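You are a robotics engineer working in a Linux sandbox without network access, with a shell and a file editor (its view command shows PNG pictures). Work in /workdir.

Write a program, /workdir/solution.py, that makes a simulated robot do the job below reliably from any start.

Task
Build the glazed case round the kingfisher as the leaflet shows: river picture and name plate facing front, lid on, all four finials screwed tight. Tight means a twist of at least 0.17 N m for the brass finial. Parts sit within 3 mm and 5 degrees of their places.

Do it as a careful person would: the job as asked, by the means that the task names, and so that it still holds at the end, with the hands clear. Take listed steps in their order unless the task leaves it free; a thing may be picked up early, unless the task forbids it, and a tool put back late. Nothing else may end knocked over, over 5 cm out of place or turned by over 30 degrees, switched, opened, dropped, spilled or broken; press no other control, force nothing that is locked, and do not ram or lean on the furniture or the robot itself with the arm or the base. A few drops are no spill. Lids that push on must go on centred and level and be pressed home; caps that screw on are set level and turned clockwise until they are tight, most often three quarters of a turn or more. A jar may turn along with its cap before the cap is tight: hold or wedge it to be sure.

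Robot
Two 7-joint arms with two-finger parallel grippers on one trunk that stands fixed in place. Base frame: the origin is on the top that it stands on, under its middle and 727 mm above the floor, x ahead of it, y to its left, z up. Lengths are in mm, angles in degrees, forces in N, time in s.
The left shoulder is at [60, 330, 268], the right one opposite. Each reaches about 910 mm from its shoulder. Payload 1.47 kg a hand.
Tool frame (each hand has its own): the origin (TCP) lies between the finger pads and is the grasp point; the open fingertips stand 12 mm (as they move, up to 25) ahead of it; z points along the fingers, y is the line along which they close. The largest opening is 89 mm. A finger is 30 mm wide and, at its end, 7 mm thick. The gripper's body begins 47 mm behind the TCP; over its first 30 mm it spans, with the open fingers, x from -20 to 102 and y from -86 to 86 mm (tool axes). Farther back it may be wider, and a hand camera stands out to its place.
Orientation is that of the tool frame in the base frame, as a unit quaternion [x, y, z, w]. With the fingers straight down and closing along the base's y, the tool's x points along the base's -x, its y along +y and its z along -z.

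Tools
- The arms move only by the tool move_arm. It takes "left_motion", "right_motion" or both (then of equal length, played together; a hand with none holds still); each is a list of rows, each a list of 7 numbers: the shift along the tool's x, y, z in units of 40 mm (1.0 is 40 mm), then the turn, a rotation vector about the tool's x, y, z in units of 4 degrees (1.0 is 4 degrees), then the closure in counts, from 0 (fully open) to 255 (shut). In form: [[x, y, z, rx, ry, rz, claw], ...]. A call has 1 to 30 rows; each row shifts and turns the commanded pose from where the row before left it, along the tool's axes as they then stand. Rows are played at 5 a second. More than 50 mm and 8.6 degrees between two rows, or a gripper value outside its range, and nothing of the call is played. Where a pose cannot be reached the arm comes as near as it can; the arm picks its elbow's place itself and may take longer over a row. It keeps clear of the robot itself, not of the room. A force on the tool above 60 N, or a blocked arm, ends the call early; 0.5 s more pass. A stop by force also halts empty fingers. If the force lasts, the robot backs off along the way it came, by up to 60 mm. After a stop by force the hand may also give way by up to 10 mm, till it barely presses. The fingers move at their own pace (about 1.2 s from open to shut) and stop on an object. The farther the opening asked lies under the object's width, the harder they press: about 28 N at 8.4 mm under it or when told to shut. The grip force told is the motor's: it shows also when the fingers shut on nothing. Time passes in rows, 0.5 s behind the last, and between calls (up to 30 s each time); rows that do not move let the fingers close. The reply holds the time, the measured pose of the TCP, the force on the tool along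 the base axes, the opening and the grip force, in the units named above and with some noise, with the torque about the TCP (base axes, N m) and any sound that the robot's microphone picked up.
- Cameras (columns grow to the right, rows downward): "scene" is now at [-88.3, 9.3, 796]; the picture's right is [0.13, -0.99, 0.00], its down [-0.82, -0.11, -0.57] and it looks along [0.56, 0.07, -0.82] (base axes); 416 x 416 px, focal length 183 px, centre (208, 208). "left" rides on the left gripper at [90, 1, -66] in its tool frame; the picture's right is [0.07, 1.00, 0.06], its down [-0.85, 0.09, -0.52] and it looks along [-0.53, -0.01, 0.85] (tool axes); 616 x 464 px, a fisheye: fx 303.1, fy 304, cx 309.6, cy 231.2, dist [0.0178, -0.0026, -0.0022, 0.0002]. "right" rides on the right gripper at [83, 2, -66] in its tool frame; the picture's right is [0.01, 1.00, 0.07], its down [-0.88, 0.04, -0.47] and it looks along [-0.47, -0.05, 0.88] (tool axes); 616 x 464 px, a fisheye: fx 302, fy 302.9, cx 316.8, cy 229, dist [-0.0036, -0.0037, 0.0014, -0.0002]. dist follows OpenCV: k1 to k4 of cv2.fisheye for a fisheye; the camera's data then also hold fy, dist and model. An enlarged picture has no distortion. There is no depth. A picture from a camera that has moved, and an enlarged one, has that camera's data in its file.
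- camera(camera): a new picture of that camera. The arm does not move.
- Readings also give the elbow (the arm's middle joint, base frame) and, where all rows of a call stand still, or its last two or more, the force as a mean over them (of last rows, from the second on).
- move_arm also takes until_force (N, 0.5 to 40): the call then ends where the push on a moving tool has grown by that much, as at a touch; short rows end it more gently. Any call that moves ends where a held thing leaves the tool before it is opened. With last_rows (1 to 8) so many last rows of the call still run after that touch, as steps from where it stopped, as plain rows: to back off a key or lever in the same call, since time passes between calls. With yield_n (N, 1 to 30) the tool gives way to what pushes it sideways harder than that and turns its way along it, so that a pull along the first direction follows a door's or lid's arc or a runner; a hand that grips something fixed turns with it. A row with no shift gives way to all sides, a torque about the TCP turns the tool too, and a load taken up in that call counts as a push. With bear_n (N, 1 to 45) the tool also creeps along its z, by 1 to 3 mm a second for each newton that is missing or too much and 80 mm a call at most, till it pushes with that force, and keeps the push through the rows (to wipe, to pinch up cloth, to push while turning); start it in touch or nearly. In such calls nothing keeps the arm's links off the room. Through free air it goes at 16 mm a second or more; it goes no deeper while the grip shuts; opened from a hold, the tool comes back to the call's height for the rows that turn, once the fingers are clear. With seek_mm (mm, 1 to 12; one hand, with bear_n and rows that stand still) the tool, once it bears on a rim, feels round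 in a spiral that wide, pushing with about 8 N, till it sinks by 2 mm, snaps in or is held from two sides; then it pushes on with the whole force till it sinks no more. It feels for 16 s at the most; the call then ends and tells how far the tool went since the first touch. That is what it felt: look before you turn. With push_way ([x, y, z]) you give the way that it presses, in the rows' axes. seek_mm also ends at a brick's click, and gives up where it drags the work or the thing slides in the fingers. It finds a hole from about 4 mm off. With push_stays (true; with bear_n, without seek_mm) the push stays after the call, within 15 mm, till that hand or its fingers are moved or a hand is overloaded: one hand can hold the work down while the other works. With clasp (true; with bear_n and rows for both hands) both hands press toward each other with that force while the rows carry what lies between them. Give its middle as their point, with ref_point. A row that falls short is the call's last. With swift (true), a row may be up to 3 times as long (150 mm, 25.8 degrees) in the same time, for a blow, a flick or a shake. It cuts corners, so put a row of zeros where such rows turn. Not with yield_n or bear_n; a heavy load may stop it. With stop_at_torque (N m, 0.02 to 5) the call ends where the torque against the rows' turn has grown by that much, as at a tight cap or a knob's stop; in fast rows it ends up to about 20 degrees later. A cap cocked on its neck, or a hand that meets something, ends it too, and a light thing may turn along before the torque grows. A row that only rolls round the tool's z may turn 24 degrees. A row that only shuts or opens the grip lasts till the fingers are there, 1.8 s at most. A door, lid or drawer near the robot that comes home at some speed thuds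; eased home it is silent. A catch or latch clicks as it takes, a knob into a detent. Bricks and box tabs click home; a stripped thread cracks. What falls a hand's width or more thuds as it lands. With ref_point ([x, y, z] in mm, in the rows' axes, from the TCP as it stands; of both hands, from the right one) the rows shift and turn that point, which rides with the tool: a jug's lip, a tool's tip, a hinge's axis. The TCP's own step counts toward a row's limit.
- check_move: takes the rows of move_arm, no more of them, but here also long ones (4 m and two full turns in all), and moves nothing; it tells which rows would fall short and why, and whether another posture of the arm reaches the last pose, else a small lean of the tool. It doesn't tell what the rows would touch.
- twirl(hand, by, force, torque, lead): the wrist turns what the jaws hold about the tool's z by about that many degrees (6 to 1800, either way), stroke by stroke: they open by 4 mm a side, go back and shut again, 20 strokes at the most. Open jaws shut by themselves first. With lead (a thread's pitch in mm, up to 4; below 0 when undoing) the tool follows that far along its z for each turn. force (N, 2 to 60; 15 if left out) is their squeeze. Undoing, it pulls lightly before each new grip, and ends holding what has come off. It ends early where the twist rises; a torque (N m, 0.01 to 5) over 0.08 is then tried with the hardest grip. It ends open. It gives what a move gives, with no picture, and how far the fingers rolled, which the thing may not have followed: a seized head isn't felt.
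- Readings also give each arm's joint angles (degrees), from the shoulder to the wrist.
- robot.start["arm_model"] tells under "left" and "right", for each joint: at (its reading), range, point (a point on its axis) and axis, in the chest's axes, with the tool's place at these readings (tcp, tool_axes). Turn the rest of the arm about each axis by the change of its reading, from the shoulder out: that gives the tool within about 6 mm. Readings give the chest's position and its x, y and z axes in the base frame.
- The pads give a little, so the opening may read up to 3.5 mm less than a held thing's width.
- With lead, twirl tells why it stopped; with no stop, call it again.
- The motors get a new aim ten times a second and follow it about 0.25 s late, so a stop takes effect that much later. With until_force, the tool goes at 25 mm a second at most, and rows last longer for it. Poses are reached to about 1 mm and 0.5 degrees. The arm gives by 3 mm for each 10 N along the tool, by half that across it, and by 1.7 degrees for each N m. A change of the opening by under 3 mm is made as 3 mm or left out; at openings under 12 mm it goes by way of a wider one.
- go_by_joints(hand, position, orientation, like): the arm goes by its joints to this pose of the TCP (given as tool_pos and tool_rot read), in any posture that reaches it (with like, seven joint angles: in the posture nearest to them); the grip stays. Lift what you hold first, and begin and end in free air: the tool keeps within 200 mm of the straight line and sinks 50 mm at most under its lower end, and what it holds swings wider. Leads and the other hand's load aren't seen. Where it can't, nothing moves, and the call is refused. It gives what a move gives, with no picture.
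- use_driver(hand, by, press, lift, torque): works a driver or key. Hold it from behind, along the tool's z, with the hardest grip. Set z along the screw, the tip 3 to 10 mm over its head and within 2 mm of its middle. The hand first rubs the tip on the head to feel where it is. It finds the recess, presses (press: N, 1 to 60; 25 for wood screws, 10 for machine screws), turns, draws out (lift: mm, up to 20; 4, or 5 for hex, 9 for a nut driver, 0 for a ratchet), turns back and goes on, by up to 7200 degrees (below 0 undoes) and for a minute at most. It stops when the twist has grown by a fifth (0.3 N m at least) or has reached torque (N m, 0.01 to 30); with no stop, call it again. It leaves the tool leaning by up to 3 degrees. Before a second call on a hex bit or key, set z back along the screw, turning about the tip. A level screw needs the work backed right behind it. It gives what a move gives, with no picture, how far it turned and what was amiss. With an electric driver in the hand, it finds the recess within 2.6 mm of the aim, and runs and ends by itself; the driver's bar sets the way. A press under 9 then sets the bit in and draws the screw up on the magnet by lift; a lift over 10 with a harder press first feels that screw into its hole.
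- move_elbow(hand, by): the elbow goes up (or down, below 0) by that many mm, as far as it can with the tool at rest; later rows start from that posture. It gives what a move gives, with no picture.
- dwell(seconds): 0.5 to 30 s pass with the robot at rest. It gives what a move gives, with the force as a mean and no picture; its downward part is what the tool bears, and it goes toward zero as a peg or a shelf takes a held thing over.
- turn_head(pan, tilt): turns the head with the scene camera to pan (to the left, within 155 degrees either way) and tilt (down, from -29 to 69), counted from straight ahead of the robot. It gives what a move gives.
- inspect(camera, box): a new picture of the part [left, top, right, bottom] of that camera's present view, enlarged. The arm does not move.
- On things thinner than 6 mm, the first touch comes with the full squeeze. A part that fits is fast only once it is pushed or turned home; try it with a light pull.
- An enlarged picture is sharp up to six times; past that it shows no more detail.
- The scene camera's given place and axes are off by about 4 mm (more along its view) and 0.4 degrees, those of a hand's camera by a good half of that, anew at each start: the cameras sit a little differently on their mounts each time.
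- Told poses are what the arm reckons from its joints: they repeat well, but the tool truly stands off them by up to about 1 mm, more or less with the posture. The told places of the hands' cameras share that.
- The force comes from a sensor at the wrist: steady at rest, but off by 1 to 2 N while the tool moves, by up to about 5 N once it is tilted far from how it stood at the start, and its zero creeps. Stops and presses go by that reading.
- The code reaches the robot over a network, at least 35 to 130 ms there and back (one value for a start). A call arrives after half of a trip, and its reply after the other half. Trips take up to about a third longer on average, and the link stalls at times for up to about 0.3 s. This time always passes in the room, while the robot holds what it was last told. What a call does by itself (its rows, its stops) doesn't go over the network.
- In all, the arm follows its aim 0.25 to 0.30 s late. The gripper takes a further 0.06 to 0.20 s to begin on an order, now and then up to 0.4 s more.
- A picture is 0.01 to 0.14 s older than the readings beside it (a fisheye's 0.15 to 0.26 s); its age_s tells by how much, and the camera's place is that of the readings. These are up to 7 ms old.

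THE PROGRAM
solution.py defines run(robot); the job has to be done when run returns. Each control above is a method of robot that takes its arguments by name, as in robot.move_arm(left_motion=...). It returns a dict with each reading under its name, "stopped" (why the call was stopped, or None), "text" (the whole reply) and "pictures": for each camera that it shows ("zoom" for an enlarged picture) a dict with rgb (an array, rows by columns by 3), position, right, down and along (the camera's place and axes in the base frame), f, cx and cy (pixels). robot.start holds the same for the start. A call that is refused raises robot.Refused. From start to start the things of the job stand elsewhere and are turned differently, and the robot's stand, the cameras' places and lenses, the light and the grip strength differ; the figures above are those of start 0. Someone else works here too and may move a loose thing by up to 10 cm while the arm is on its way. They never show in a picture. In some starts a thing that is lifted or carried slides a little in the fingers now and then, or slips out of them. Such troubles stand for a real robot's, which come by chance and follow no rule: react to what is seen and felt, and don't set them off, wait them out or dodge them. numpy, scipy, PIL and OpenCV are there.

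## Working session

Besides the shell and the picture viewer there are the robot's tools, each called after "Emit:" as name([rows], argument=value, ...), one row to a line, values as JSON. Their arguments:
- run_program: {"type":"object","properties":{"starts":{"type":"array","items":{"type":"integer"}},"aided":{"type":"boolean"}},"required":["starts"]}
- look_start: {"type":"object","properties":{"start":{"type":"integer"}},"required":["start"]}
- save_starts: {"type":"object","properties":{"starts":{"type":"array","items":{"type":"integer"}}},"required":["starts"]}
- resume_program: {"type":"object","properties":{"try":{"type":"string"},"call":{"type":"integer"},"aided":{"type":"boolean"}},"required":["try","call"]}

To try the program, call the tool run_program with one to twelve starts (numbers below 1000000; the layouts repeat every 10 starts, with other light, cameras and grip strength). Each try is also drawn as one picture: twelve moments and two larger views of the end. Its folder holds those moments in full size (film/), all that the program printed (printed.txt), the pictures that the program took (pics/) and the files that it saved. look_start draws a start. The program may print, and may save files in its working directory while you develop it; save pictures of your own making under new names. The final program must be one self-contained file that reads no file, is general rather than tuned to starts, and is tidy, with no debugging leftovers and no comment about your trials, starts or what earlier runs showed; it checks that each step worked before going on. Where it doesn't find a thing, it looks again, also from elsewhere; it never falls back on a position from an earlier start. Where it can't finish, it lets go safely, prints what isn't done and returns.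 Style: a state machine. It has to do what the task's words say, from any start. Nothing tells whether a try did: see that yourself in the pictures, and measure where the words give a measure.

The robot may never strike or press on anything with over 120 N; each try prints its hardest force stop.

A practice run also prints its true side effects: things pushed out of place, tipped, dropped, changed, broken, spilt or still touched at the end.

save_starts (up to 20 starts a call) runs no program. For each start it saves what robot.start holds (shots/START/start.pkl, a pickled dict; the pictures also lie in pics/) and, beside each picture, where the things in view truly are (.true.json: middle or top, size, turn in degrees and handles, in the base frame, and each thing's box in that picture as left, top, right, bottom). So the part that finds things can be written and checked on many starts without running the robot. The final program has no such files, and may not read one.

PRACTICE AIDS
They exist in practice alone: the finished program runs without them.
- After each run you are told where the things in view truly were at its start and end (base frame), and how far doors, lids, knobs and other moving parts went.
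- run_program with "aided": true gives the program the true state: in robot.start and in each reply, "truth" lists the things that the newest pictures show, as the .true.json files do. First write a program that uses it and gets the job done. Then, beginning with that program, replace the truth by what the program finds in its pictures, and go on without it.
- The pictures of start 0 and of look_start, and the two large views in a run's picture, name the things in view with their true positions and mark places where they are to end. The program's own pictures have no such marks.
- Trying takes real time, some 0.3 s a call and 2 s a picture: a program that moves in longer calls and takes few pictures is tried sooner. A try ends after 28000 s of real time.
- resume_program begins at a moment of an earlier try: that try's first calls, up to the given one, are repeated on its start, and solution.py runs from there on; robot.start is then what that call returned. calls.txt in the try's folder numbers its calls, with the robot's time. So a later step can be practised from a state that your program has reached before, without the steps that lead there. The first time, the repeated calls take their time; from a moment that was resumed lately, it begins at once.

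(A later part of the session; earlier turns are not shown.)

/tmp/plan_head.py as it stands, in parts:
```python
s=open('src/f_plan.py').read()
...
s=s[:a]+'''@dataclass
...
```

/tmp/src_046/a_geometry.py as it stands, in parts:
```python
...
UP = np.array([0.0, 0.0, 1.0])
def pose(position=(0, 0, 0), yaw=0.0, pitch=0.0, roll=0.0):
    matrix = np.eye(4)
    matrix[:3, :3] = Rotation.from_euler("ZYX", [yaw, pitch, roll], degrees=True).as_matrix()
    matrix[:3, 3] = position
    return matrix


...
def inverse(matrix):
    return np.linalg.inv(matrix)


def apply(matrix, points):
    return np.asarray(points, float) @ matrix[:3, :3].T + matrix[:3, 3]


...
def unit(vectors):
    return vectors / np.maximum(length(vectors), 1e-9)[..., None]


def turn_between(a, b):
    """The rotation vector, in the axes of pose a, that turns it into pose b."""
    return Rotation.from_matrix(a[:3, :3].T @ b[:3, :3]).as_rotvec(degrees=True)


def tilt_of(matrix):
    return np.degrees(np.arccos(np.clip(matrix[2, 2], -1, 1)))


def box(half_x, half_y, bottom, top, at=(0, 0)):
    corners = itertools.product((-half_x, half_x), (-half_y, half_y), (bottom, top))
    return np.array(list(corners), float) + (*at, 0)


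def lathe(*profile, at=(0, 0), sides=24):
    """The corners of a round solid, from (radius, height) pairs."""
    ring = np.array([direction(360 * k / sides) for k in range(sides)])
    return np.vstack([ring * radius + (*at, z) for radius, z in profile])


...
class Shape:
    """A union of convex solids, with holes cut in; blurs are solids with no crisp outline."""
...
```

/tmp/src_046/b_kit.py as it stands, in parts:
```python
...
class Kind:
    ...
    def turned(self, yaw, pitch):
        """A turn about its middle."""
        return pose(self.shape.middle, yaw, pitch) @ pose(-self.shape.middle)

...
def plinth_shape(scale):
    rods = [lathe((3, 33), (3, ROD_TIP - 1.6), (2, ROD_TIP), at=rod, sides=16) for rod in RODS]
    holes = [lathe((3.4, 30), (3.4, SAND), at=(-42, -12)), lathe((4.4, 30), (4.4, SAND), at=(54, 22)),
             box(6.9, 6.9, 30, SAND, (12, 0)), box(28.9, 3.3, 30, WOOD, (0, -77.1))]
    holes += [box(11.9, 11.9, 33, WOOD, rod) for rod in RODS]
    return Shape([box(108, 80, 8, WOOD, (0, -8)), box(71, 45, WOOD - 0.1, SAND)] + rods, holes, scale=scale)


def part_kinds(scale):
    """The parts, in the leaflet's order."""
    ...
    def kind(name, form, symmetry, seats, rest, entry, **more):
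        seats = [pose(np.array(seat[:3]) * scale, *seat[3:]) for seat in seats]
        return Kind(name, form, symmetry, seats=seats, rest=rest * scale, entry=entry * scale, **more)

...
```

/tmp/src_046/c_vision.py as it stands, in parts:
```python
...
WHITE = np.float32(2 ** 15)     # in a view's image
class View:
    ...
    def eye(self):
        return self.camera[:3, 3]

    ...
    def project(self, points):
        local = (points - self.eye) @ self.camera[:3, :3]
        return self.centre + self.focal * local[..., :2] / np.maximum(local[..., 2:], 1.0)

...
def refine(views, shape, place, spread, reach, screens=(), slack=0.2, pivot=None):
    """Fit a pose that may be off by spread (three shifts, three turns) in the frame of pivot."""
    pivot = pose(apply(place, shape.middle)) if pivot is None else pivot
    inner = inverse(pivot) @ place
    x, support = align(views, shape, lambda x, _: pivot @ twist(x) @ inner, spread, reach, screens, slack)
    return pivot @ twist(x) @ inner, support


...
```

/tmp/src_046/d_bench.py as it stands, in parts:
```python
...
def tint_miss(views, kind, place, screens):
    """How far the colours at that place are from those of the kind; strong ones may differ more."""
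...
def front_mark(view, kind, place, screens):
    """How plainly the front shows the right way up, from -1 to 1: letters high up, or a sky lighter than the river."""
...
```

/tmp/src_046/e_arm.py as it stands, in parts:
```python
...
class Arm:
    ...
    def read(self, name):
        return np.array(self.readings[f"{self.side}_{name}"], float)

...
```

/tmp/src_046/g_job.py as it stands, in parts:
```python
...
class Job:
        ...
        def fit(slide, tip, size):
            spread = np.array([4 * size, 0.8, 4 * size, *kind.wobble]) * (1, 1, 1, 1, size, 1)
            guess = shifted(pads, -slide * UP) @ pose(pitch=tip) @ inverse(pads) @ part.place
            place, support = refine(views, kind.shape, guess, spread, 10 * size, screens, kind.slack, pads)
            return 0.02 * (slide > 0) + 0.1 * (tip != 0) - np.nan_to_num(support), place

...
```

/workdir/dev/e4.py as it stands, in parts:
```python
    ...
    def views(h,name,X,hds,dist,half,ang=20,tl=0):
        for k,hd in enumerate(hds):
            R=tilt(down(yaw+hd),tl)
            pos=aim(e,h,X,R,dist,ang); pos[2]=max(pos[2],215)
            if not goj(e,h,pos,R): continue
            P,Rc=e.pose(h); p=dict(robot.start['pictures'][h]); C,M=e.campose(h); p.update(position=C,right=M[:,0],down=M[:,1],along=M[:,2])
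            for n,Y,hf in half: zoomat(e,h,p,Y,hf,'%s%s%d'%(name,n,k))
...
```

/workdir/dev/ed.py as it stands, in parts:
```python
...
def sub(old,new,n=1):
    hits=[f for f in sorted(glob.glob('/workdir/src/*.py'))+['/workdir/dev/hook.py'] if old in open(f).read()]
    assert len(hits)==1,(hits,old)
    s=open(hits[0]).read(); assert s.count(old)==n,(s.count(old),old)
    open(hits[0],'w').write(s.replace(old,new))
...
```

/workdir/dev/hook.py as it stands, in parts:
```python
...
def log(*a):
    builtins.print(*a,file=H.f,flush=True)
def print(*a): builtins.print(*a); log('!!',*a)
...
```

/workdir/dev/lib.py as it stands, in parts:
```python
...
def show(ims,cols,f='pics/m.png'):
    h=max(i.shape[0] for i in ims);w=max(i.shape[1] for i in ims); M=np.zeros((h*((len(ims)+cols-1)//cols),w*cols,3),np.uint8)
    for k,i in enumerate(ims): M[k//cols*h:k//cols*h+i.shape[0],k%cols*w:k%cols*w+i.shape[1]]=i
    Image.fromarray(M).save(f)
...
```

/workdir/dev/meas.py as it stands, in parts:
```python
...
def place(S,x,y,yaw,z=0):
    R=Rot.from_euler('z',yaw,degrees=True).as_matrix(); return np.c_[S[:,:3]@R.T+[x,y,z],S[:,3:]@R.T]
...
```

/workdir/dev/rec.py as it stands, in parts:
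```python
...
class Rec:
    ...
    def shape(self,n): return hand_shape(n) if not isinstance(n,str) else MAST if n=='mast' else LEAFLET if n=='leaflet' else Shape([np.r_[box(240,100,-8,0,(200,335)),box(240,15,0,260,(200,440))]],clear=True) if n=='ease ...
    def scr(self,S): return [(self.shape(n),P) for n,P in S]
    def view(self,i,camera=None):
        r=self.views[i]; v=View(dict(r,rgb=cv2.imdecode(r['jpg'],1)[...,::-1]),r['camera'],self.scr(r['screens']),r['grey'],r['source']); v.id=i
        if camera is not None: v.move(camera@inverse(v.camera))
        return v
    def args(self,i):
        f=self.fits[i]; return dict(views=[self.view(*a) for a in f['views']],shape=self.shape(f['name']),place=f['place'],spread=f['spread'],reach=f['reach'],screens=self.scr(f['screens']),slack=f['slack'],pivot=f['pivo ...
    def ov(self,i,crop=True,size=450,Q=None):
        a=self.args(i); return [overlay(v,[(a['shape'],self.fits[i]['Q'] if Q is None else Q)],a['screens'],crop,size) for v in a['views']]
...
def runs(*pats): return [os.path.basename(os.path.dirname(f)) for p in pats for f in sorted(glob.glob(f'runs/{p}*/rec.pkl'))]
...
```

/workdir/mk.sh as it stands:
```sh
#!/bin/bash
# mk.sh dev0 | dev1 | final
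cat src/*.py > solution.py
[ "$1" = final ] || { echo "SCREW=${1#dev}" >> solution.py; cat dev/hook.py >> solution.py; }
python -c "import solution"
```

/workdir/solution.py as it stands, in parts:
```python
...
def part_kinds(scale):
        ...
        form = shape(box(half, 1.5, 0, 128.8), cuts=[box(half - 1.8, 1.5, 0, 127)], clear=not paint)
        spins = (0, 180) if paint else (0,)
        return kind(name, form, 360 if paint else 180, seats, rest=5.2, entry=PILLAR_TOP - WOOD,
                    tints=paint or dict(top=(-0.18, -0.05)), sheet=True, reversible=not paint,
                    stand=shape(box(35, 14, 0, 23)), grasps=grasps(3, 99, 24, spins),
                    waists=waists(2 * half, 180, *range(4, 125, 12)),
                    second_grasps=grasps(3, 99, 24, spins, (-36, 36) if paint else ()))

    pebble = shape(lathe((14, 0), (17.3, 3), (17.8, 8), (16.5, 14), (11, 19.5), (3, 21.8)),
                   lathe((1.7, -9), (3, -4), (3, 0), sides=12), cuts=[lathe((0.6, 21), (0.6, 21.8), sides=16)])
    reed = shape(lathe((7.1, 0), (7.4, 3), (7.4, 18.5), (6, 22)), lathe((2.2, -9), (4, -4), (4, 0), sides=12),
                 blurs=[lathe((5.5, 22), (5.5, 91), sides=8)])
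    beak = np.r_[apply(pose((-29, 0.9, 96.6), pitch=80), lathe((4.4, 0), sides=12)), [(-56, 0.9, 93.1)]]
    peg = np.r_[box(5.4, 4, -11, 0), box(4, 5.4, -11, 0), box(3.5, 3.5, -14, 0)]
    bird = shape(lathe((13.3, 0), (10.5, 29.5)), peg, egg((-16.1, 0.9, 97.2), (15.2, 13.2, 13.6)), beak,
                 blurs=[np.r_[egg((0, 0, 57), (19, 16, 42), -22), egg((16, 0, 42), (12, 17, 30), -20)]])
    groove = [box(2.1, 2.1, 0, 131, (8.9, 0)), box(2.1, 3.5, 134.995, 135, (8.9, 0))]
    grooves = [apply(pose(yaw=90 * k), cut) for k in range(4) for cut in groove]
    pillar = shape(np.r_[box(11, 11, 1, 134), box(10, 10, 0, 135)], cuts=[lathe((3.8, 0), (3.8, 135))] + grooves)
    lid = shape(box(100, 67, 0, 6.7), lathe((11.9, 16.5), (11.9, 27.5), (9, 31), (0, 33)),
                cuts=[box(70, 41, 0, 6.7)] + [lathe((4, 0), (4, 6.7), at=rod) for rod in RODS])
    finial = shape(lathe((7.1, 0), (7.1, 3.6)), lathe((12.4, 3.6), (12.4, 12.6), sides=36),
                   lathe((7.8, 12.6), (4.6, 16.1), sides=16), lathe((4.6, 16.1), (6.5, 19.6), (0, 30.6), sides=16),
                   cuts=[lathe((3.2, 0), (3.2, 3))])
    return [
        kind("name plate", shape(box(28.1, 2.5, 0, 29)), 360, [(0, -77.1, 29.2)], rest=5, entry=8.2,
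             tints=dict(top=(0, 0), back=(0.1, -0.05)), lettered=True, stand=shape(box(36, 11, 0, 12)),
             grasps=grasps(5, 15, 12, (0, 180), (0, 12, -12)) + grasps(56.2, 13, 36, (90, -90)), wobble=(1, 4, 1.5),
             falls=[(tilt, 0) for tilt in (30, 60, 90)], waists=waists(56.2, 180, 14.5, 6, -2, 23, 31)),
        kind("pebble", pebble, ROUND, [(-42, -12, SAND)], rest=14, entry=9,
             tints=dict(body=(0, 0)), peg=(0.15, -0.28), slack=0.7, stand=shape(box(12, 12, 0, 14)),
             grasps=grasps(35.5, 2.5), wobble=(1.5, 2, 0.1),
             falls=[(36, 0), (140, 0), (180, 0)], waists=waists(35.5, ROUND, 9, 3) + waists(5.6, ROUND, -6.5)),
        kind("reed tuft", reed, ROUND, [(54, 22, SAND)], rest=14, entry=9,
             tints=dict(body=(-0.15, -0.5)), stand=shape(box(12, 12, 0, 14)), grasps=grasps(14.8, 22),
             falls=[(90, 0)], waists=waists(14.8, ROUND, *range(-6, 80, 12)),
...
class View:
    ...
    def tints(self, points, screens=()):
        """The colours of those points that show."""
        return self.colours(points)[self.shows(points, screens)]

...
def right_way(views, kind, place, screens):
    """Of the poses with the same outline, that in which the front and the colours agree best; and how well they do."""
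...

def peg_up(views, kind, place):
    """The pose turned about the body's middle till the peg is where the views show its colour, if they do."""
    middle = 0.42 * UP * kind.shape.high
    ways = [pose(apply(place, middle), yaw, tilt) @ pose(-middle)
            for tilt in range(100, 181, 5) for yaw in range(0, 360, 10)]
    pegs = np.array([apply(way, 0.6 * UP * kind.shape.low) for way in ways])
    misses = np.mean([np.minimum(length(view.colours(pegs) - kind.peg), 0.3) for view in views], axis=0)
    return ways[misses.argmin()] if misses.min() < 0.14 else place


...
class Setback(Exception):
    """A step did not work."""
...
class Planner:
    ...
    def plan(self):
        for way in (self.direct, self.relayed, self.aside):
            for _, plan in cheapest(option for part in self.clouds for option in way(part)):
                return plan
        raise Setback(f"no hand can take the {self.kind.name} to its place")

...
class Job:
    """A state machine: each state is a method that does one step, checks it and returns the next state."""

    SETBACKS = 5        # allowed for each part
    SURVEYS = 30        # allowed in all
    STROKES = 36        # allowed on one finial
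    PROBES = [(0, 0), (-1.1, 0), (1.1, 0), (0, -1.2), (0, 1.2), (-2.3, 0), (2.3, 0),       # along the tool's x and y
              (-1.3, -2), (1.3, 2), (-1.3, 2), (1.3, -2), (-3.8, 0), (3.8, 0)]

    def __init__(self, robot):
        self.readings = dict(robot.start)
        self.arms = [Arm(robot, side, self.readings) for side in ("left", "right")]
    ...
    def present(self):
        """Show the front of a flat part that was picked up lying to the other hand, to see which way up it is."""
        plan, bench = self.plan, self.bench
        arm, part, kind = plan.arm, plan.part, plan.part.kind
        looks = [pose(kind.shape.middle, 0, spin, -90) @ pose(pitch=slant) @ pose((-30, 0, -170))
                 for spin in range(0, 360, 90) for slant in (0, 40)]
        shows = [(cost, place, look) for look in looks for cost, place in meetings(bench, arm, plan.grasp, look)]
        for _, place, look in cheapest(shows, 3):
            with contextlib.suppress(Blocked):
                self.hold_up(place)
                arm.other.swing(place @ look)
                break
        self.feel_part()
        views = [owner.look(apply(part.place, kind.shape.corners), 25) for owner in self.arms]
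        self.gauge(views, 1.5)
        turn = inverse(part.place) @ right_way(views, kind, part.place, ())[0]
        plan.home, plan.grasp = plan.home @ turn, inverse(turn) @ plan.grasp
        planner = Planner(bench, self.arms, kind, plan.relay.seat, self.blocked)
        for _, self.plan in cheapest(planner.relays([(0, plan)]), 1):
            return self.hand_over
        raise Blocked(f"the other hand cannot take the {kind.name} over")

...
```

```bash
cd /workdir && cat > /tmp/a.py <<'E'
exec(open('dev/rec.py').read())
R=Rec('046_start155')
def crop(i,k,Q=None):
    a=R.args(i); v=a['views'][k]; P=v.project(apply(R.fits[i]['Q'],a['shape'].corners)); c=P.mean(0); h=np.ptp(P,axis=0).max()*.8
    im=np.clip(v.image/WHITE*255,0,255).astype(np.uint8); s=180/h
    return cv2.warpAffine(im,np.c_[s*np.eye(2),180-s*c],(360,360),flags=cv2.INTER_CUBIC)
show([crop(4,1),R.ov(13,size=360)[2],crop(25,0),crop(25,2),crop(28,1),R.ov(37,size=360)[2],crop(42,0),crop(42,2)],4)
E
python /tmp/a.py; sed -n '156,172p' runs/046_start155/log.txt | cut -c1-120; sed -n '179p' runs/046_start155/log.txt;  sed -n '76,79p;219,231p' runs/046_start155/log.txt | cut -c1-120
```

```text
INSERT name plate #466 t 494 real 859
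    #467 l move P [  0.9 -71.6  77.1] F [ 0.7 -0.1 -0.2] w 4.9   
    #468 l move P [  0.9 -71.6  77. ] F [ 0.7 -0.2 -0.3] w 4.9   
    #469 l move P [ -0.6 -71.5  76.9] F [ 0.8 -0.2 -0.5] w 4.9   
    #470 l move P [  0.8 -71.5  76.8] F [ 0.7 -0.3 -0.4] w 4.9   
    #471 l move P [  0.8 -72.1  66.3] F [ 0.5 -0.2  0.1] w 4.9  4 stopped in row 7 (left hand): touch
PRESS name plate #471 t 500 real 868
  height 0.2
RELEASE name plate #471 t 500 real 868
    #472 l move P [  0.8 -72.   66.2] F [ 0.7 -0.2 -0.1] w 16.7   
    #473 l move P [  0.5 -71.2  86.4] F [ 0.7 -0.3 -0.5] w 16.7   
    #474 l move P [  0.1 -71.5 289.6] F [ 0.7 -0.1 -0.4] w 16.7   
VERIFY name plate #474 t 504 real 874
  fit21 plinth v[56, 57, 58] q 0.84 [ 0.1 -0.1 -0.1] [-0. -0. -0.]
  fit22 plinth v[56] q 0.91 [ 0.1 -0.   0. ] [-0.1  0.  -0. ]
  fit23 plinth v[57, 58] q 0.81 [-0.   0.2 -0.2] [-0. -0.  0.]
  fit24 name plate v[56, 57, 58] q 0.65 [ 0.2 -0.7 -0.6] [ 0.1  0.1 -0.1]
   [('lid', 251, 121, 8, 0), ('wid', -233, 151, 4, 5), ('nar', -339, 82, 4, 4), ('nar', -339, 7, 5, 4), ('pil', -232, 4, 0, 0), ('pil', -175, -11, -1, 0), ('pil', -223, -43, -1, 0), ('pil', -173, -72, -1, 0), ('peb', 325, -64, 12, 0), ('kin', 186, -65, 16, 1), ('ree', 260, -65, 13, 0), ('fin', 324, 14, 0, 0), ('fin', 204, 13, 0, 0), ('fin', 262, 9, 0, 0), ('fin', 167, 5, 0, 0), ('bac', -196, 83, 4, 2), ('nam', 0, -72, 51, 177)]
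    #388 l move P [  0.5 -71.   77.4] F [ 0.6  0.  -0.4] w 4.9  6 
INSERT name plate #388 t 418 real 718
    #389 l move P [  0.6 -71.   77.7] F [ 0.3  0.1 -0.3] w 4.9   
    #390 l move P [  1.4 -71.8  77.7] F [ 0.3 -0.1 -0.4] w 4.9   
INSERT name plate #698 t 725 real 1209
    #699 l move P [  0.4 -68.9  76.5] F [ 0.8 -0.2 -0.7] w 52.0   
    #700 l move P [  0.4 -68.9  76.5] F [ 0.9 -0.2 -0.5] w 52.0   
    #701 l move P [  0.2 -70.3  76.3] F [ 0.9 -0.1 -0.6] w 52.0   
    #702 l move P [ -0.4 -69.6  76. ] F [ 0.9  0.1 -0.6] w 52.0   
    #703 l move P [  1.2 -69.6  76.3] F [ 1.   0.  -0.9] w 52.0   
    #704 l move P [  0.5 -69.5  65.5] F [ 1.1  0.  -0.2] w 52.0  4 stopped in row 7 (left hand): touch
PRESS name plate #704 t 731 real 1216
  height 0.6
RELEASE name plate #704 t 731 real 1216
    #705 l move P [  0.6 -69.4  65.4] F [ 1.1  0.  -0.8] w 64.1   
    #706 l move P [  0.2 -69.8  85.4] F [ 0.8 -0.1 -0.9] w 64.1   
    #707 l move P [  0.3 -69.  289.6] F [ 1.1 -0.2 -1. ] w 64.1   
```

View /workdir/pics/m.png

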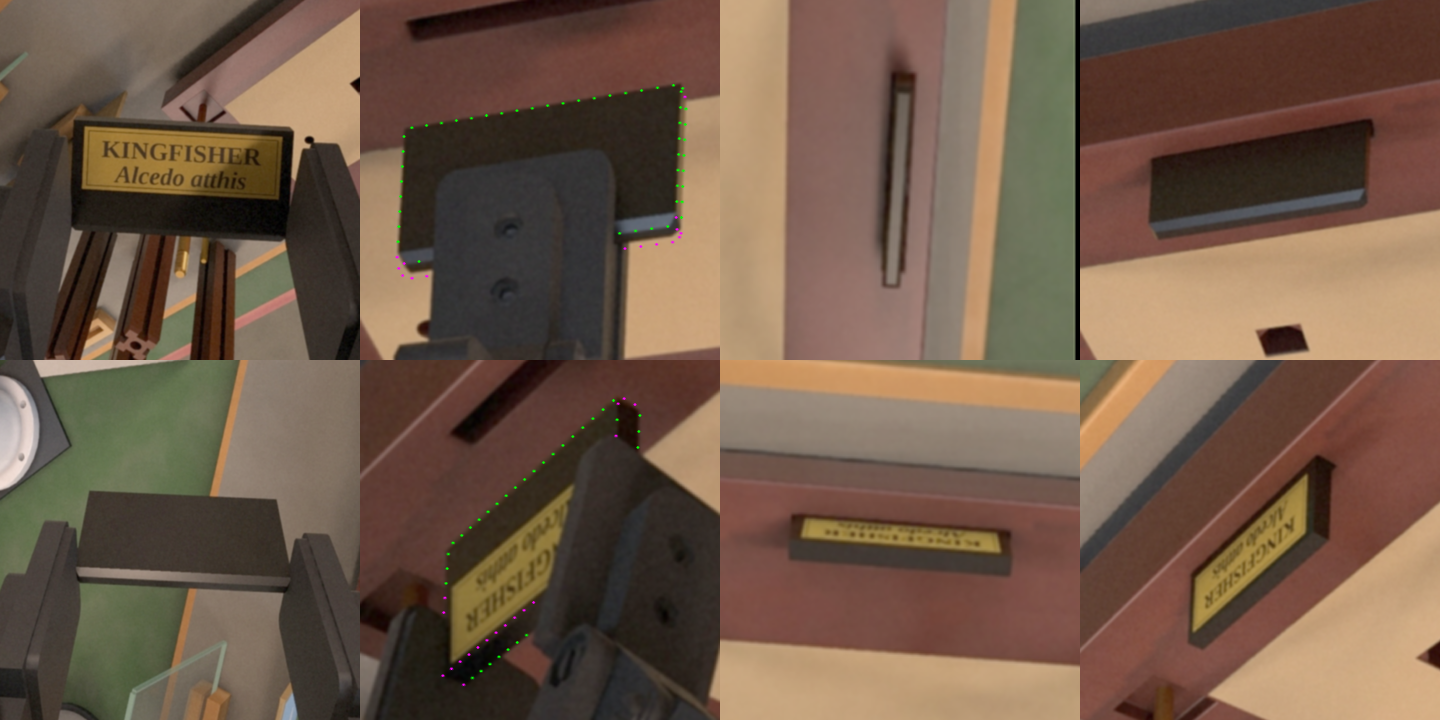

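```bash
cd /workdir && cat > /tmp/a.py <<'E'
exec(open('dev/rec.py').read())
for name in runs('02[89]','03','04'):
    t=open(f'runs/{name}/log.txt').read()
    ms=re.findall(r'^PRESENT (?:name plate|backdrop).*\n(?:    .*\n)*  fit(\d+)',t,re.M)
    if not ms: continue
    R=Rec(name)
    for i in map(int,ms):
        a=R.args(i); kind=R.K[R.fits[i]['name']]; place=R.fits[i]['Q']; views=a['views']
        print(name,i,kind.name)
        for turn in itertools.product((0,180),repeat=2):
            way=place@kind.turned(*turn)
            print('  ',turn,[round(float(front_mark(v,kind,way,())),2) for v in views],[round(float(-unit(apply(inverse(way), v.eye) - kind.shape.middle)[1]),2) for v in views],round(tint_miss(views,kind,way,()),3),round(tilt_of(way)))
E
python /tmp/a.py
```

```text
046_start155 4 name plate
   (0, 0) [0.81, 0.86] [0.81, 0.86] 0.247 98
   (0, 180) [-0.81, -0.86] [0.81, 0.86] 0.0 82
   (180, 0) [0.0, 0.0] [-0.81, -0.86] 0.238 98
   (180, 180) [0.0, 0.0] [-0.81, -0.86] 0.075 82
046_start155 28 name plate
   (0, 0) [-0.89, -0.72] [0.89, 0.72] 0.0 134
   (0, 180) [-0.89, -0.72] [0.89, 0.72] 0.01 46
   (180, 0) [0.0, 0.0] [-0.89, -0.72] 0.046 134
   (180, 180) [0.0, 0.0] [-0.89, -0.72] 0.033 46
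```

```bash
cd /workdir && cat > /tmp/a.py <<'E'
exec(open('dev/rec.py').read())
D=[]
for name in runs('039','043','045','046'):
    R=Rec(name); t=open(R.dir+'/log.txt').read()
    for m in re.finditer(r'^ALIGN name plate.*\n((?:  .*\n)*)INSERT name plate #(\d+)',t,re.M):
        ids=[int(i) for i in re.findall(r'fit(\d+) name plate',m[1])]
        rest=t[m.end():]; end=rest[:rest.index('\nRELEASE name')]
        P=np.array(re.findall(r'P \[(.*?)\]',end)[-1].split(),float)
        S=[s for s in R.snaps if s['call']==int(m[2])][0]
        A=[R.args(i) for i in ids]
        D.append(dict(name=name,args=[dict(a,views=[(R.views[v.id],v.camera) for v in a['views']],shape=None,screens=R.fits[i]['screens']) for a,i in zip(A,ids)],end=P,case=S['case'],plan=S['plan'],scale=R.scale))
pickle.dump(D,open('/tmp/np.pkl','wb')); print(len(D))
E
python /tmp/a.py; cat > dev/np_eval.py <<'E'
exec(open('dev/rec.py').read())
D=pickle.load(open('/tmp/np.pkl','rb'))
def load(d):
    R=Rec.__new__(Rec); R.scale=d['scale']; R.K={k.name:k for k in part_kinds(R.scale)}; R.plinth=plinth_shape(R.scale); out=[]
    for a in d['args']:
        R.views=[v for v,_ in a['views']]
        out.append(dict(a,views=[R.view(i,c) for i,(_,c) in enumerate(a['views'])],screens=R.scr(a['screens'])))
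    return R,out
def plate(cx,cy,h,s): return Shape([np.r_[box(28.1,2.5,h,29),box(28.1-cx,2.5-cy,0,h)]],scale=s)
E
cat > /tmp/b.py <<'E'
exec(open('dev/np_eval.py').read())
G=[(0,0,1)]+[(cx,cy,h) for cx in (0,0.8,1.3) for cy in (0.8,1.3) for h in (1.5,2.2,3)]
Q=[]
for d in D[::3]:
    R,A=load(d); a=A[-1]
    Q.append([refine(**dict(a,shape=plate(*g,d['scale']),spread=(3,1,3,1,3,1),reach=4))[1] for g in G])
for g,q in zip(G,np.mean(Q,0)): print(g,round(q,3))
E
time python /tmp/b.py
```

```text
35
(0, 0, 1) 0.829
(0, 0.8, 1.5) 0.837
(0, 0.8, 2.2) 0.846
(0, 0.8, 3) 0.856
(0, 1.3, 1.5) 0.845
(0, 1.3, 2.2) 0.854
(0, 1.3, 3) 0.843
(0.8, 0.8, 1.5) 0.854
(0.8, 0.8, 2.2) 0.864
(0.8, 0.8, 3) 0.868
(0.8, 1.3, 1.5) 0.861
(0.8, 1.3, 2.2) 0.87
(0.8, 1.3, 3) 0.861
(1.3, 0.8, 1.5) 0.883
(1.3, 0.8, 2.2) 0.887
(1.3, 0.8, 3) 0.873
(1.3, 1.3, 1.5) 0.882
(1.3, 1.3, 2.2) 0.888
(1.3, 1.3, 3) 0.874
real	0m9.716s
user	0m9.807s
sys	0m0.083s
```

```bash
cd /workdir && cat > /tmp/b.py <<'E'
exec(open('dev/np_eval.py').read())
G=[(cx,cy,h) for cx in (1.3,1.6,2.0) for cy in (1.0,1.3,1.6) for h in (1.7,2.1,2.5)]
Q=[]
for d in D[::2]:
    R,A=load(d); a=A[-1]
    Q.append([refine(**dict(a,shape=plate(*g,d['scale']),spread=(3,1,3,1,3,1),reach=4))[1] for g in G])
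q=np.mean(Q,0)
for k in np.argsort(-q)[:6]: print(G[k],round(q[k],3))
g=G[q.argmax()]
E=collections.defaultdict(list)
for d in D:
    R,A=load(d); seat=d['plan'][5]; row=[]
    for key,sh in (('old',plate(0,0,1,d['scale'])),('new',plate(*g,d['scale']))):
        grasp=None
        for a in A:
            tool=a['pivot']@pose(-15*UP)
            P,q=refine(**dict(a,shape=sh,place=a['place'] if grasp is None else tool@inverse(grasp)))
            grasp=inverse(P)@tool
        v=a['views'][0]; M=v.camera@inverse(R.views[0]['camera'])
        ax=np.abs(grasp[:3,1]).argmax(); s=np.sign(grasp[ax,1])
        off=(grasp@pose(15*UP))[ax,3]; off2=(inverse(P)@M@tool@pose(15*UP))[ax,3]
        E[key].append([*((seat@grasp)[:2,3]-d['end'][:2]),off,off2,np.degrees(grasp[ax,2]),np.degrees(grasp[ax,0])])
    if np.abs(E['old'][-1][:2]).max()>1 or np.abs(E['new'][-1][:2]).max()>1: print(d['name'],ax,np.array(E['old'][-1]),np.array(E['new'][-1]))
for k,v in E.items(): print(k,np.mean(v,0),np.std(v,0))
E
time python /tmp/b.py
```

```text
(2.0, 1.0, 2.1) 0.895
(2.0, 1.3, 2.1) 0.895
(2.0, 1.6, 2.1) 0.894
(1.6, 1.3, 1.7) 0.892
(2.0, 1.3, 1.7) 0.891
(1.6, 1.0, 2.1) 0.891
039_start131 0 [-0.19  0.87  0.05  0.39 -0.58  0.47] [-0.48  2.13 -0.2   0.14 -0.48  0.34]
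039_start133 0 [ 1.28  1.9  -0.19  1.49 -0.26 -0.01] [-0.23  1.87 -1.68 -0.   -0.21 -0.03]
039_start135 0 [ 1.28  0.82  0.5   1.49 -0.32  0.33] [-0.31  0.16 -1.06 -0.07 -0.21  0.3 ]
039_start136 0 [-0.33  1.17  1.28  0.13  0.05 -0.09] [-0.18 -3.54  1.4   0.25 -0.08  0.01]
039_start137 0 [-0.25  0.24  0.36  0.36  0.06  0.17] [-0.52  1.77  0.12  0.12  0.14  0.09]
039_start139 0 [-0.26  0.38  0.38  0.38  0.92 -0.26] [-0.36  1.29  0.24  0.25  0.78 -0.21]
043_start140 0 [-0.14 -0.07 -0.3   0.04 -0.63  0.27] [-0.53  1.36 -0.56 -0.22 -0.11 -0.19]
043_start143 0 [ 0.04  0.71 -0.24  0.17 -0.29  0.26] [-0.04  2.13 -0.32  0.09 -0.29  0.22]
043_start145 0 [ 0.09  1.2  -0.64  0.34  0.63 -0.48] [-0.16  1.88 -0.82  0.17  0.92 -0.67]
043_start146 0 [ 0.16  0.99  0.66  0.11  0.01 -0.07] [ 0.14  2.45  0.59  0.04 -0.18  0.01]
043_start147 0 [ 0.04  4.46  0.7   0.17 -0.15 -0.05] [-0.25  2.01  0.43 -0.09 -0.06  0.01]
043_start149 0 [1.41 0.95 1.36 1.23 0.18 0.26] [ 0.1   0.69  0.06 -0.07  0.23  0.18]
045_start150 0 [ 0.1   0.05  0.08  0.29 -0.07  0.35] [-0.42  1.37 -0.27 -0.07  0.56 -0.22]
045_start151 0 [ 0.66  0.82  0.23  0.06 -0.5   0.62] [ 0.55  1.82  0.09 -0.07 -0.61  0.66]
045_start153 0 [ 0.11  0.99  0.64  0.85 -0.24 -0.02] [-0.35  2.1   0.23  0.44 -0.06 -0.13]
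045_start155 0 [-0.37  0.34  0.68  0.23  0.17  0.16] [-0.46  1.18  0.57  0.13  0.11  0.22]
045_start157 0 [-0.27  0.4   0.08  0.33  0.19 -0.28] [-0.24  1.18  0.05  0.29 -0.05 -0.07]
045_start159 0 [-0.29  0.3   0.24  0.34 -0.27  0.02] [-0.19  1.12  0.23  0.34 -0.67  0.28]
046_start155 0 [-0.17  0.17  0.13  0.05 -0.75  0.26] [-0.15  3.19  0.18  0.1  -0.65  0.37]
046_start156 0 [ 0.01  0.15  0.37  0.43 -0.16  0.14] [-0.26  1.08  0.11  0.17 -0.13  0.08]
046_start157 0 [-0.23  0.6   0.19  0.56  0.45 -0.32] [-0.26  1.69  0.12  0.5   0.31 -0.22]
046_start160 0 [2.85 1.95 1.5  2.38 0.19 0.2 ] [ 0.16  1.52 -1.17 -0.28  0.26  0.13]
046_start160 0 [ 1.07  0.36 -0.47  0.4  -0.53  0.69] [ 0.5   1.69 -0.87  0.02  0.13  0.14]
046_start163 0 [-0.36  0.42  0.79  0.09 -0.19  0.38] [-0.69  1.64  0.49 -0.21 -0.09  0.29]
old [0.1  0.65 0.35 0.44 0.06 0.  ] [0.69 0.82 0.47 0.49 0.81 0.41]
new [-0.23  1.09  0.03  0.12  0.01 -0.01] [0.29 1.15 0.59 0.18 0.4  0.33]
real	0m26.707s
user	0m26.708s
sys	0m0.185s
```

```bash
cd /workdir && cat > /tmp/b.py <<'E'
exec(open('dev/np_eval.py').read())
E=collections.defaultdict(list)
for d in D:
    R,A=load(d); seat=d['plan'][5]; T=seat@d['plan'][2]; T[:3,3]=d['end']
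    for g in ((0,0,1),(2,1.3,2.1),(2,1.6,2.1),(2,2,2.1),(2,1,2.1)):
      for w in (4,2,1):
        sh=plate(*g,d['scale']); grasp=None
        for a in A:
            tool=a['pivot']@pose(-15*UP)
            P,q=refine(**dict(a,shape=sh,spread=a['spread']*(1,1,1,1,w/4,1),place=a['place'] if grasp is None else tool@inverse(grasp)))
            if grasp is None: g0=inverse(a['place'])@tool
            grasp=inverse(P)@tool
        E[g,w].append([*(inverse(seat)@T@inverse(grasp))[:3,3],turn_between(g0,grasp)[1],q])
for k,v in E.items(): print(k,np.mean(v,0),np.std(v,0),np.abs(v).max(0))
print(np.array(E[(2,1.3,2.1),4])[:,3]); print(np.array(E[(2,1.3,2.1),4])[:,1])
E
time python /tmp/b.py; grep -n -A28 "def outline" src/a_geometry.py
```

```text
((0, 0, 1), 4) [-0.1  -0.48 -0.2   2.47  0.82] [0.7  0.47 0.47 2.29 0.05] [2.89 1.96 1.44 5.63 0.89]
((0, 0, 1), 2) [-0.13 -0.51 -0.29  1.64  0.81] [0.7  0.49 0.47 1.62 0.05] [2.91 1.97 1.46 4.55 0.89]
((0, 0, 1), 1) [-0.18 -0.46 -0.28  0.81  0.8 ] [0.63 0.42 0.43 1.03 0.05] [1.61 1.69 0.89 4.14 0.89]
((2, 1.3, 2.1), 4) [ 0.19  0.28 -0.56  0.83  0.9 ] [0.31 0.43 0.24 1.32 0.06] [0.9  1.2  1.33 5.79 0.97]
((2, 1.3, 2.1), 2) [ 0.18  0.28 -0.56  0.42  0.9 ] [0.3  0.43 0.24 0.91 0.06] [0.9  1.2  1.31 3.03 0.97]
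((2, 1.3, 2.1), 1) [ 0.18  0.29 -0.56  0.26  0.9 ] [0.3  0.43 0.23 0.7  0.06] [0.88 1.2  1.29 2.18 0.97]
((2, 1.6, 2.1), 4) [ 0.2   0.45 -0.66  0.23  0.9 ] [0.31 0.48 0.35 1.38 0.05] [0.88 1.42 1.95 5.5  0.96]
((2, 1.6, 2.1), 2) [ 0.2   0.44 -0.65 -0.03  0.89] [0.31 0.49 0.34 0.92 0.05] [0.87 1.42 1.93 2.98 0.96]
((2, 1.6, 2.1), 1) [ 0.2   0.44 -0.63 -0.01  0.89] [0.3  0.5  0.3  0.7  0.05] [0.85 1.42 1.89 2.68 0.96]
((2, 2, 2.1), 4) [ 0.24  0.7  -0.78 -0.34  0.87] [0.34 0.61 0.42 1.54 0.06] [0.92 1.99 2.21 5.21 0.94]
((2, 2, 2.1), 2) [ 0.25  0.7  -0.77 -0.47  0.86] [0.33 0.62 0.41 1.   0.06] [0.9  1.97 2.19 3.23 0.94]
((2, 2, 2.1), 1) [ 0.25  0.73 -0.79 -0.22  0.86] [0.33 0.6  0.51 0.83 0.06] [0.93 1.96 2.58 2.83 0.93]
((2, 1, 2.1), 4) [ 0.17  0.13 -0.5   1.35  0.9 ] [0.3  0.37 0.22 1.45 0.06] [0.92 0.98 1.07 6.39 0.96]
((2, 1, 2.1), 2) [ 0.16  0.12 -0.5   0.73  0.9 ] [0.3  0.38 0.23 1.1  0.05] [0.92 0.97 1.06 3.64 0.96]
((2, 1, 2.1), 1) [ 0.14  0.12 -0.51  0.39  0.9 ] [0.3  0.38 0.22 0.84 0.05] [0.91 0.97 1.05 2.48 0.96]
[ 1.98  0.48 -0.09  0.45  1.67  0.15  0.95  2.21  0.98  2.21 -0.51  0.78  0.95 -0.14  3.29  1.51  0.41  1.49  0.91 -0.17 -0.13  0.29  1.11  1.92 -0.14  0.37  5.79  0.36
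  1.2   0.24  1.02 -2.46 -0.47 -0.2   0.67]
[ 0.08  0.19  0.7   0.32 -0.3   0.76 -0.46  0.64  0.47  1.2   0.13  0.23 -0.29  0.07  0.28  0.49 -0.52  0.36  0.15  0.35  0.06  0.75  0.64  0.79 -0.23 -0.19  0.14  0.92
  0.59 -0.32 -0.15  0.07  0.91  0.11  0.84]
201:    def outline(self, eye):
202-        """Points and tangents of the edges that show from the eye."""
203-        facing = ((eye - self.edges[:, :1]) * self.edges[:, 2:]).sum(2) > 0
204-        bend = (self.edges[:, 2] * self.edges[:, 3]).sum(1)
205-        crisp = (bend < 0.75) & (not self.clear) | (bend > 0.9999)
206-        edges = self.edges[(facing[:, 0] != facing[:, 1]) | (facing[:, 0] & crisp)]
207-        edges = edges[~self.hides(edges[:, 0], eye)]
208-        return edges[:, 0], edges[:, 1]
209-
210-
real	0m41.279s
user	0m40.741s
sys	0m0.685s
```

```bash
cd /workdir && cat > /tmp/e.py <<'E'
exec(open('dev/ed.py').read())
sub('''        kind("name plate", shape(box(28.1, 2.5, 0, 29)), 360,''','''        kind("name plate", plate, 360,''')
sub('''    pebble = shape(lathe((14, 0),''','''    plate = shape(np.r_[box(28.1, 2.5, 2.1, 29), box(26.1, 1.3, 0, 2.1)])
    pebble = shape(lathe((14, 0),''')
sub("wobble=(1, 4, 1.5)","wobble=(1, 2, 1.5)")
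sub('''def peg_up(views, kind, place):''','''def shown_front(views, kind, place):
    """The same for a flat part that is held up to the views; None unless they plainly show its front."""
    faces = {face: tint for face, tint in kind.tints.items() if face != "top"}
    place, _ = right_way(views, replace(kind, tints=faces), place, ())
    return place if sum(front_mark(view, kind, place, ()) for view in views) > 0.3 else None


def peg_up(views, kind, place):''')
sub('''        turn = inverse(part.place) @ right_way(views, kind, part.place, ())[0]
        plan.home, plan.grasp = plan.home @ turn, inverse(turn) @ plan.grasp
''','''        place = part.place if kind.reversible else shown_front(views, kind, part.place)
        turn = kind.turned(180, 0) if place is None else inverse(part.place) @ place
        plan.home, plan.grasp = plan.home @ turn, inverse(turn) @ plan.grasp
        if place is None:
            raise Setback(f"the {kind.name} does not show its front on this side")
''')
sub("SETBACKS = 5 ","SETBACKS = 8 ")
E
python /tmp/e.py && ./mk.sh final && python dev/unused.py; awk 'length>120' solution.py; sed -n 128,200p src/a_geometry.py
cat > /tmp/a.py <<'E'
exec(open('dev/rec.py').read())
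for name in runs('0'):
    t=open(f'runs/{name}/log.txt').read()
    ms=re.findall(r'^(PRESENT|HAND_OVER) (?:name plate|backdrop).*\n(?:    .*\n)*  fit(\d+)',t,re.M)
    if not ms: continue
    try:
      R=Rec(name)
      for s,i in ms:
        i=int(i); a=R.args(i); kind=R.K[R.fits[i]['name']]; place,q=refine(**a); views=a['views']
        P=shown_front(views,kind,place)
        print(name,s,i,kind.name,round(q,2),None if P is None else turn_between(place,P))
    except Exception as e: print(name,e)
E
python /tmp/a.py; grep -l -E "^PRESENT (name|back)" runs/*/log.txt
```

```text
fn run


def hull_skin(hull, spacing=6.0):
    """Points all over a convex solid's faces."""
    points = []
    for a, b, c in hull.points[hull.simplices]:
        count = int(np.ceil(max(length(b - a), length(c - a), length(c - b)) / spacing))
        u, v = np.triu_indices(count + 1)
        points.append(a + np.outer(v - u, b - a) / count + np.outer(u, c - a) / count)
    points = np.vstack([hull.points] + points)
    return points[np.unique((2 * points / spacing).round(), axis=0, return_index=True)[1]]


def outside(planes, points):
    """How far the points lie outside each of the planes."""
    return points @ planes[:, :3].T + planes[:, 3]


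def rim_of(shape, count):
    """So many points on each edge of an upright sheet, in their order round it."""
    corners = shape.high * np.array([(-1, 0, 0), (1, 0, 0), (1, 0, 1), (-1, 0, 1)])
    return np.vstack([np.linspace(a, b, count, endpoint=False) for a, b in zip(corners, np.roll(corners, -1, 0))])


class Shape:
    """A union of convex solids, with holes cut in; blurs are solids with no crisp outline."""

    def __init__(self, solids, cuts=(), blurs=(), scale=1.0, clear=False):
        self.solids, self.cuts, self.blurs = (
            [ConvexHull(np.asarray(points) * scale) for points in group] for group in (solids, cuts, blurs))
        self.clear = clear
        self.planes = [hull_planes(hull) for hull in self.solids + self.blurs]
        self.corners = np.vstack([hull.points for hull in self.solids + self.blurs])
        self.low, self.high = self.corners.min(0), self.corners.max(0)
        self.middle = (self.low + self.high) / 2

    @cached_property
    def skin(self):
        return np.vstack([hull_skin(hull) for hull in self.solids + self.blurs])

    @cached_property
    def edges(self):
        edges = np.vstack([hull_edges(hull) for hull in self.solids])
        for cut in self.cuts:
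            edges = edges[outside(hull_planes(cut), edges[:, 0]).max(1) > 0.01]
        for cut, planes in itertools.product(self.cuts, self.planes):
            rim = hull_edges(cut)
            gaps = outside(planes, rim[:, 0])
            rim[:, 2] = rim[:, 3] = planes[gaps.argmax(1), :3]
            on_one_face = (gaps.max(1) < 0.01) & ((gaps > -0.01).sum(1) == 1)
            edges = np.vstack([edges, rim[on_one_face]])
        return edges[self.gap(edges[:, 0]) > -0.05]

    def bottom(self, place):
        """The height of its lowest point in that pose."""
        return apply(place, self.corners)[:, 2].min()

    def gap(self, points):
        """About how far the points lie from the shape; below zero inside it."""
        return np.min([outside(planes, points).max(1) for planes in self.planes], axis=0)

    def hides(self, points, eye, grow=-0.1):
        """Which of the points the shape, grown by so much, hides from the eye."""
        hidden = np.zeros(len(points), bool)
        for planes in self.planes:
            start, end = outside(planes, points) - grow, outside(planes, eye) - grow
            if not self.clear and end.max() > 0:
                crossing = start / np.where(start == end, 1e-9, start - end)
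                enter = np.where(start > end, crossing, 0).max(1)
                leave = np.where(start < end, crossing, 1).min(1)
                hidden |= np.maximum(enter, 0) < np.minimum(leave, 1)
        return hidden

runs/026_start43/log.txt
runs/046_start155/log.txtTraceback (most recent call last):
  File "/tmp/a.py", line 3, in <module>
    t=open(f'runs/{name}/log.txt').read()
      ~~~~^^^^^^^^^^^^^^^^^^^^^^^^
FileNotFoundError: [Errno 2] No such file or directory: 'runs/010_start20/log.txt'
```

```bash
cd /workdir && sed -i "s/for name in runs('0'):/for name in runs('026_start43','046_start155'):/" /tmp/a.py && python /tmp/a.py; cat > /tmp/c.py <<'E'
exec(open('dev/rec.py').read())
# the backdrop as the watching hand sees it: the back must give None
for name in runs('046'):
    R=Rec(name); i=[k for k,f in enumerate(R.fits) if f['name']=='backdrop' and f['state']=='align'][0]
    a=R.args(i); P=shown_front(a['views'][::2],R.K['backdrop'],R.fits[i]['Q'])
    J=[k for k,f in enumerate(R.fits) if f['name']=='name plate' and f['state'] in('approach','verify')]
    print(name,None if P is None else turn_between(R.fits[i]['Q'],P),[(round(float(R.fits[k]['q']),2),round(float(refine(**R.args(k))[1]),2)) for k in J])
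E
python /tmp/c.py
```

```text
046_start155 PRESENT 4 name plate 0.84 [0. 0. 0.]
046_start155 HAND_OVER 5 name plate 0.85 [180.  -0.  -0.]
046_start155 PRESENT 28 name plate 0.9 None
046_start155 HAND_OVER 29 name plate 0.94 [0. 0. 0.]
046_start155 None [(0.95, 0.94), (0.97, 0.97), (0.94, 0.98), (0.91, 0.9), (0.65, 0.65), (0.8, 0.79), (0.92, 0.86), (0.91, 0.9), (0.73, 0.72), (0.74, 0.73)]
046_start156 None [(0.95, 0.96), (0.99, 0.99), (0.95, 0.94), (0.95, 0.94)]
046_start157 None [(0.96, 0.96), (0.97, 0.99), (0.93, 0.93), (0.93, 0.92)]
046_start158 None [(0.97, 0.98), (1.0, 1.0), (0.89, 0.9), (0.99, 0.98), (0.89, 0.87), (0.9, 0.88)]
046_start160 None [(0.97, 0.95), (0.96, 0.96), (0.89, 0.89), (0.89, 0.89)]
046_start161 None [(nan, nan), (0.99, 0.99), (0.93, 0.92), (0.93, 0.93)]
046_start162 None [(0.92, 0.91), (0.92, 0.91), (0.84, 0.83), (0.89, 0.88)]
046_start163 None [(0.94, 0.96), (0.99, 0.99), (0.93, 0.93), (0.93, 0.93)]
```

```bash
cd /workdir && ./mk.sh dev0
```

```text
(no output)
```

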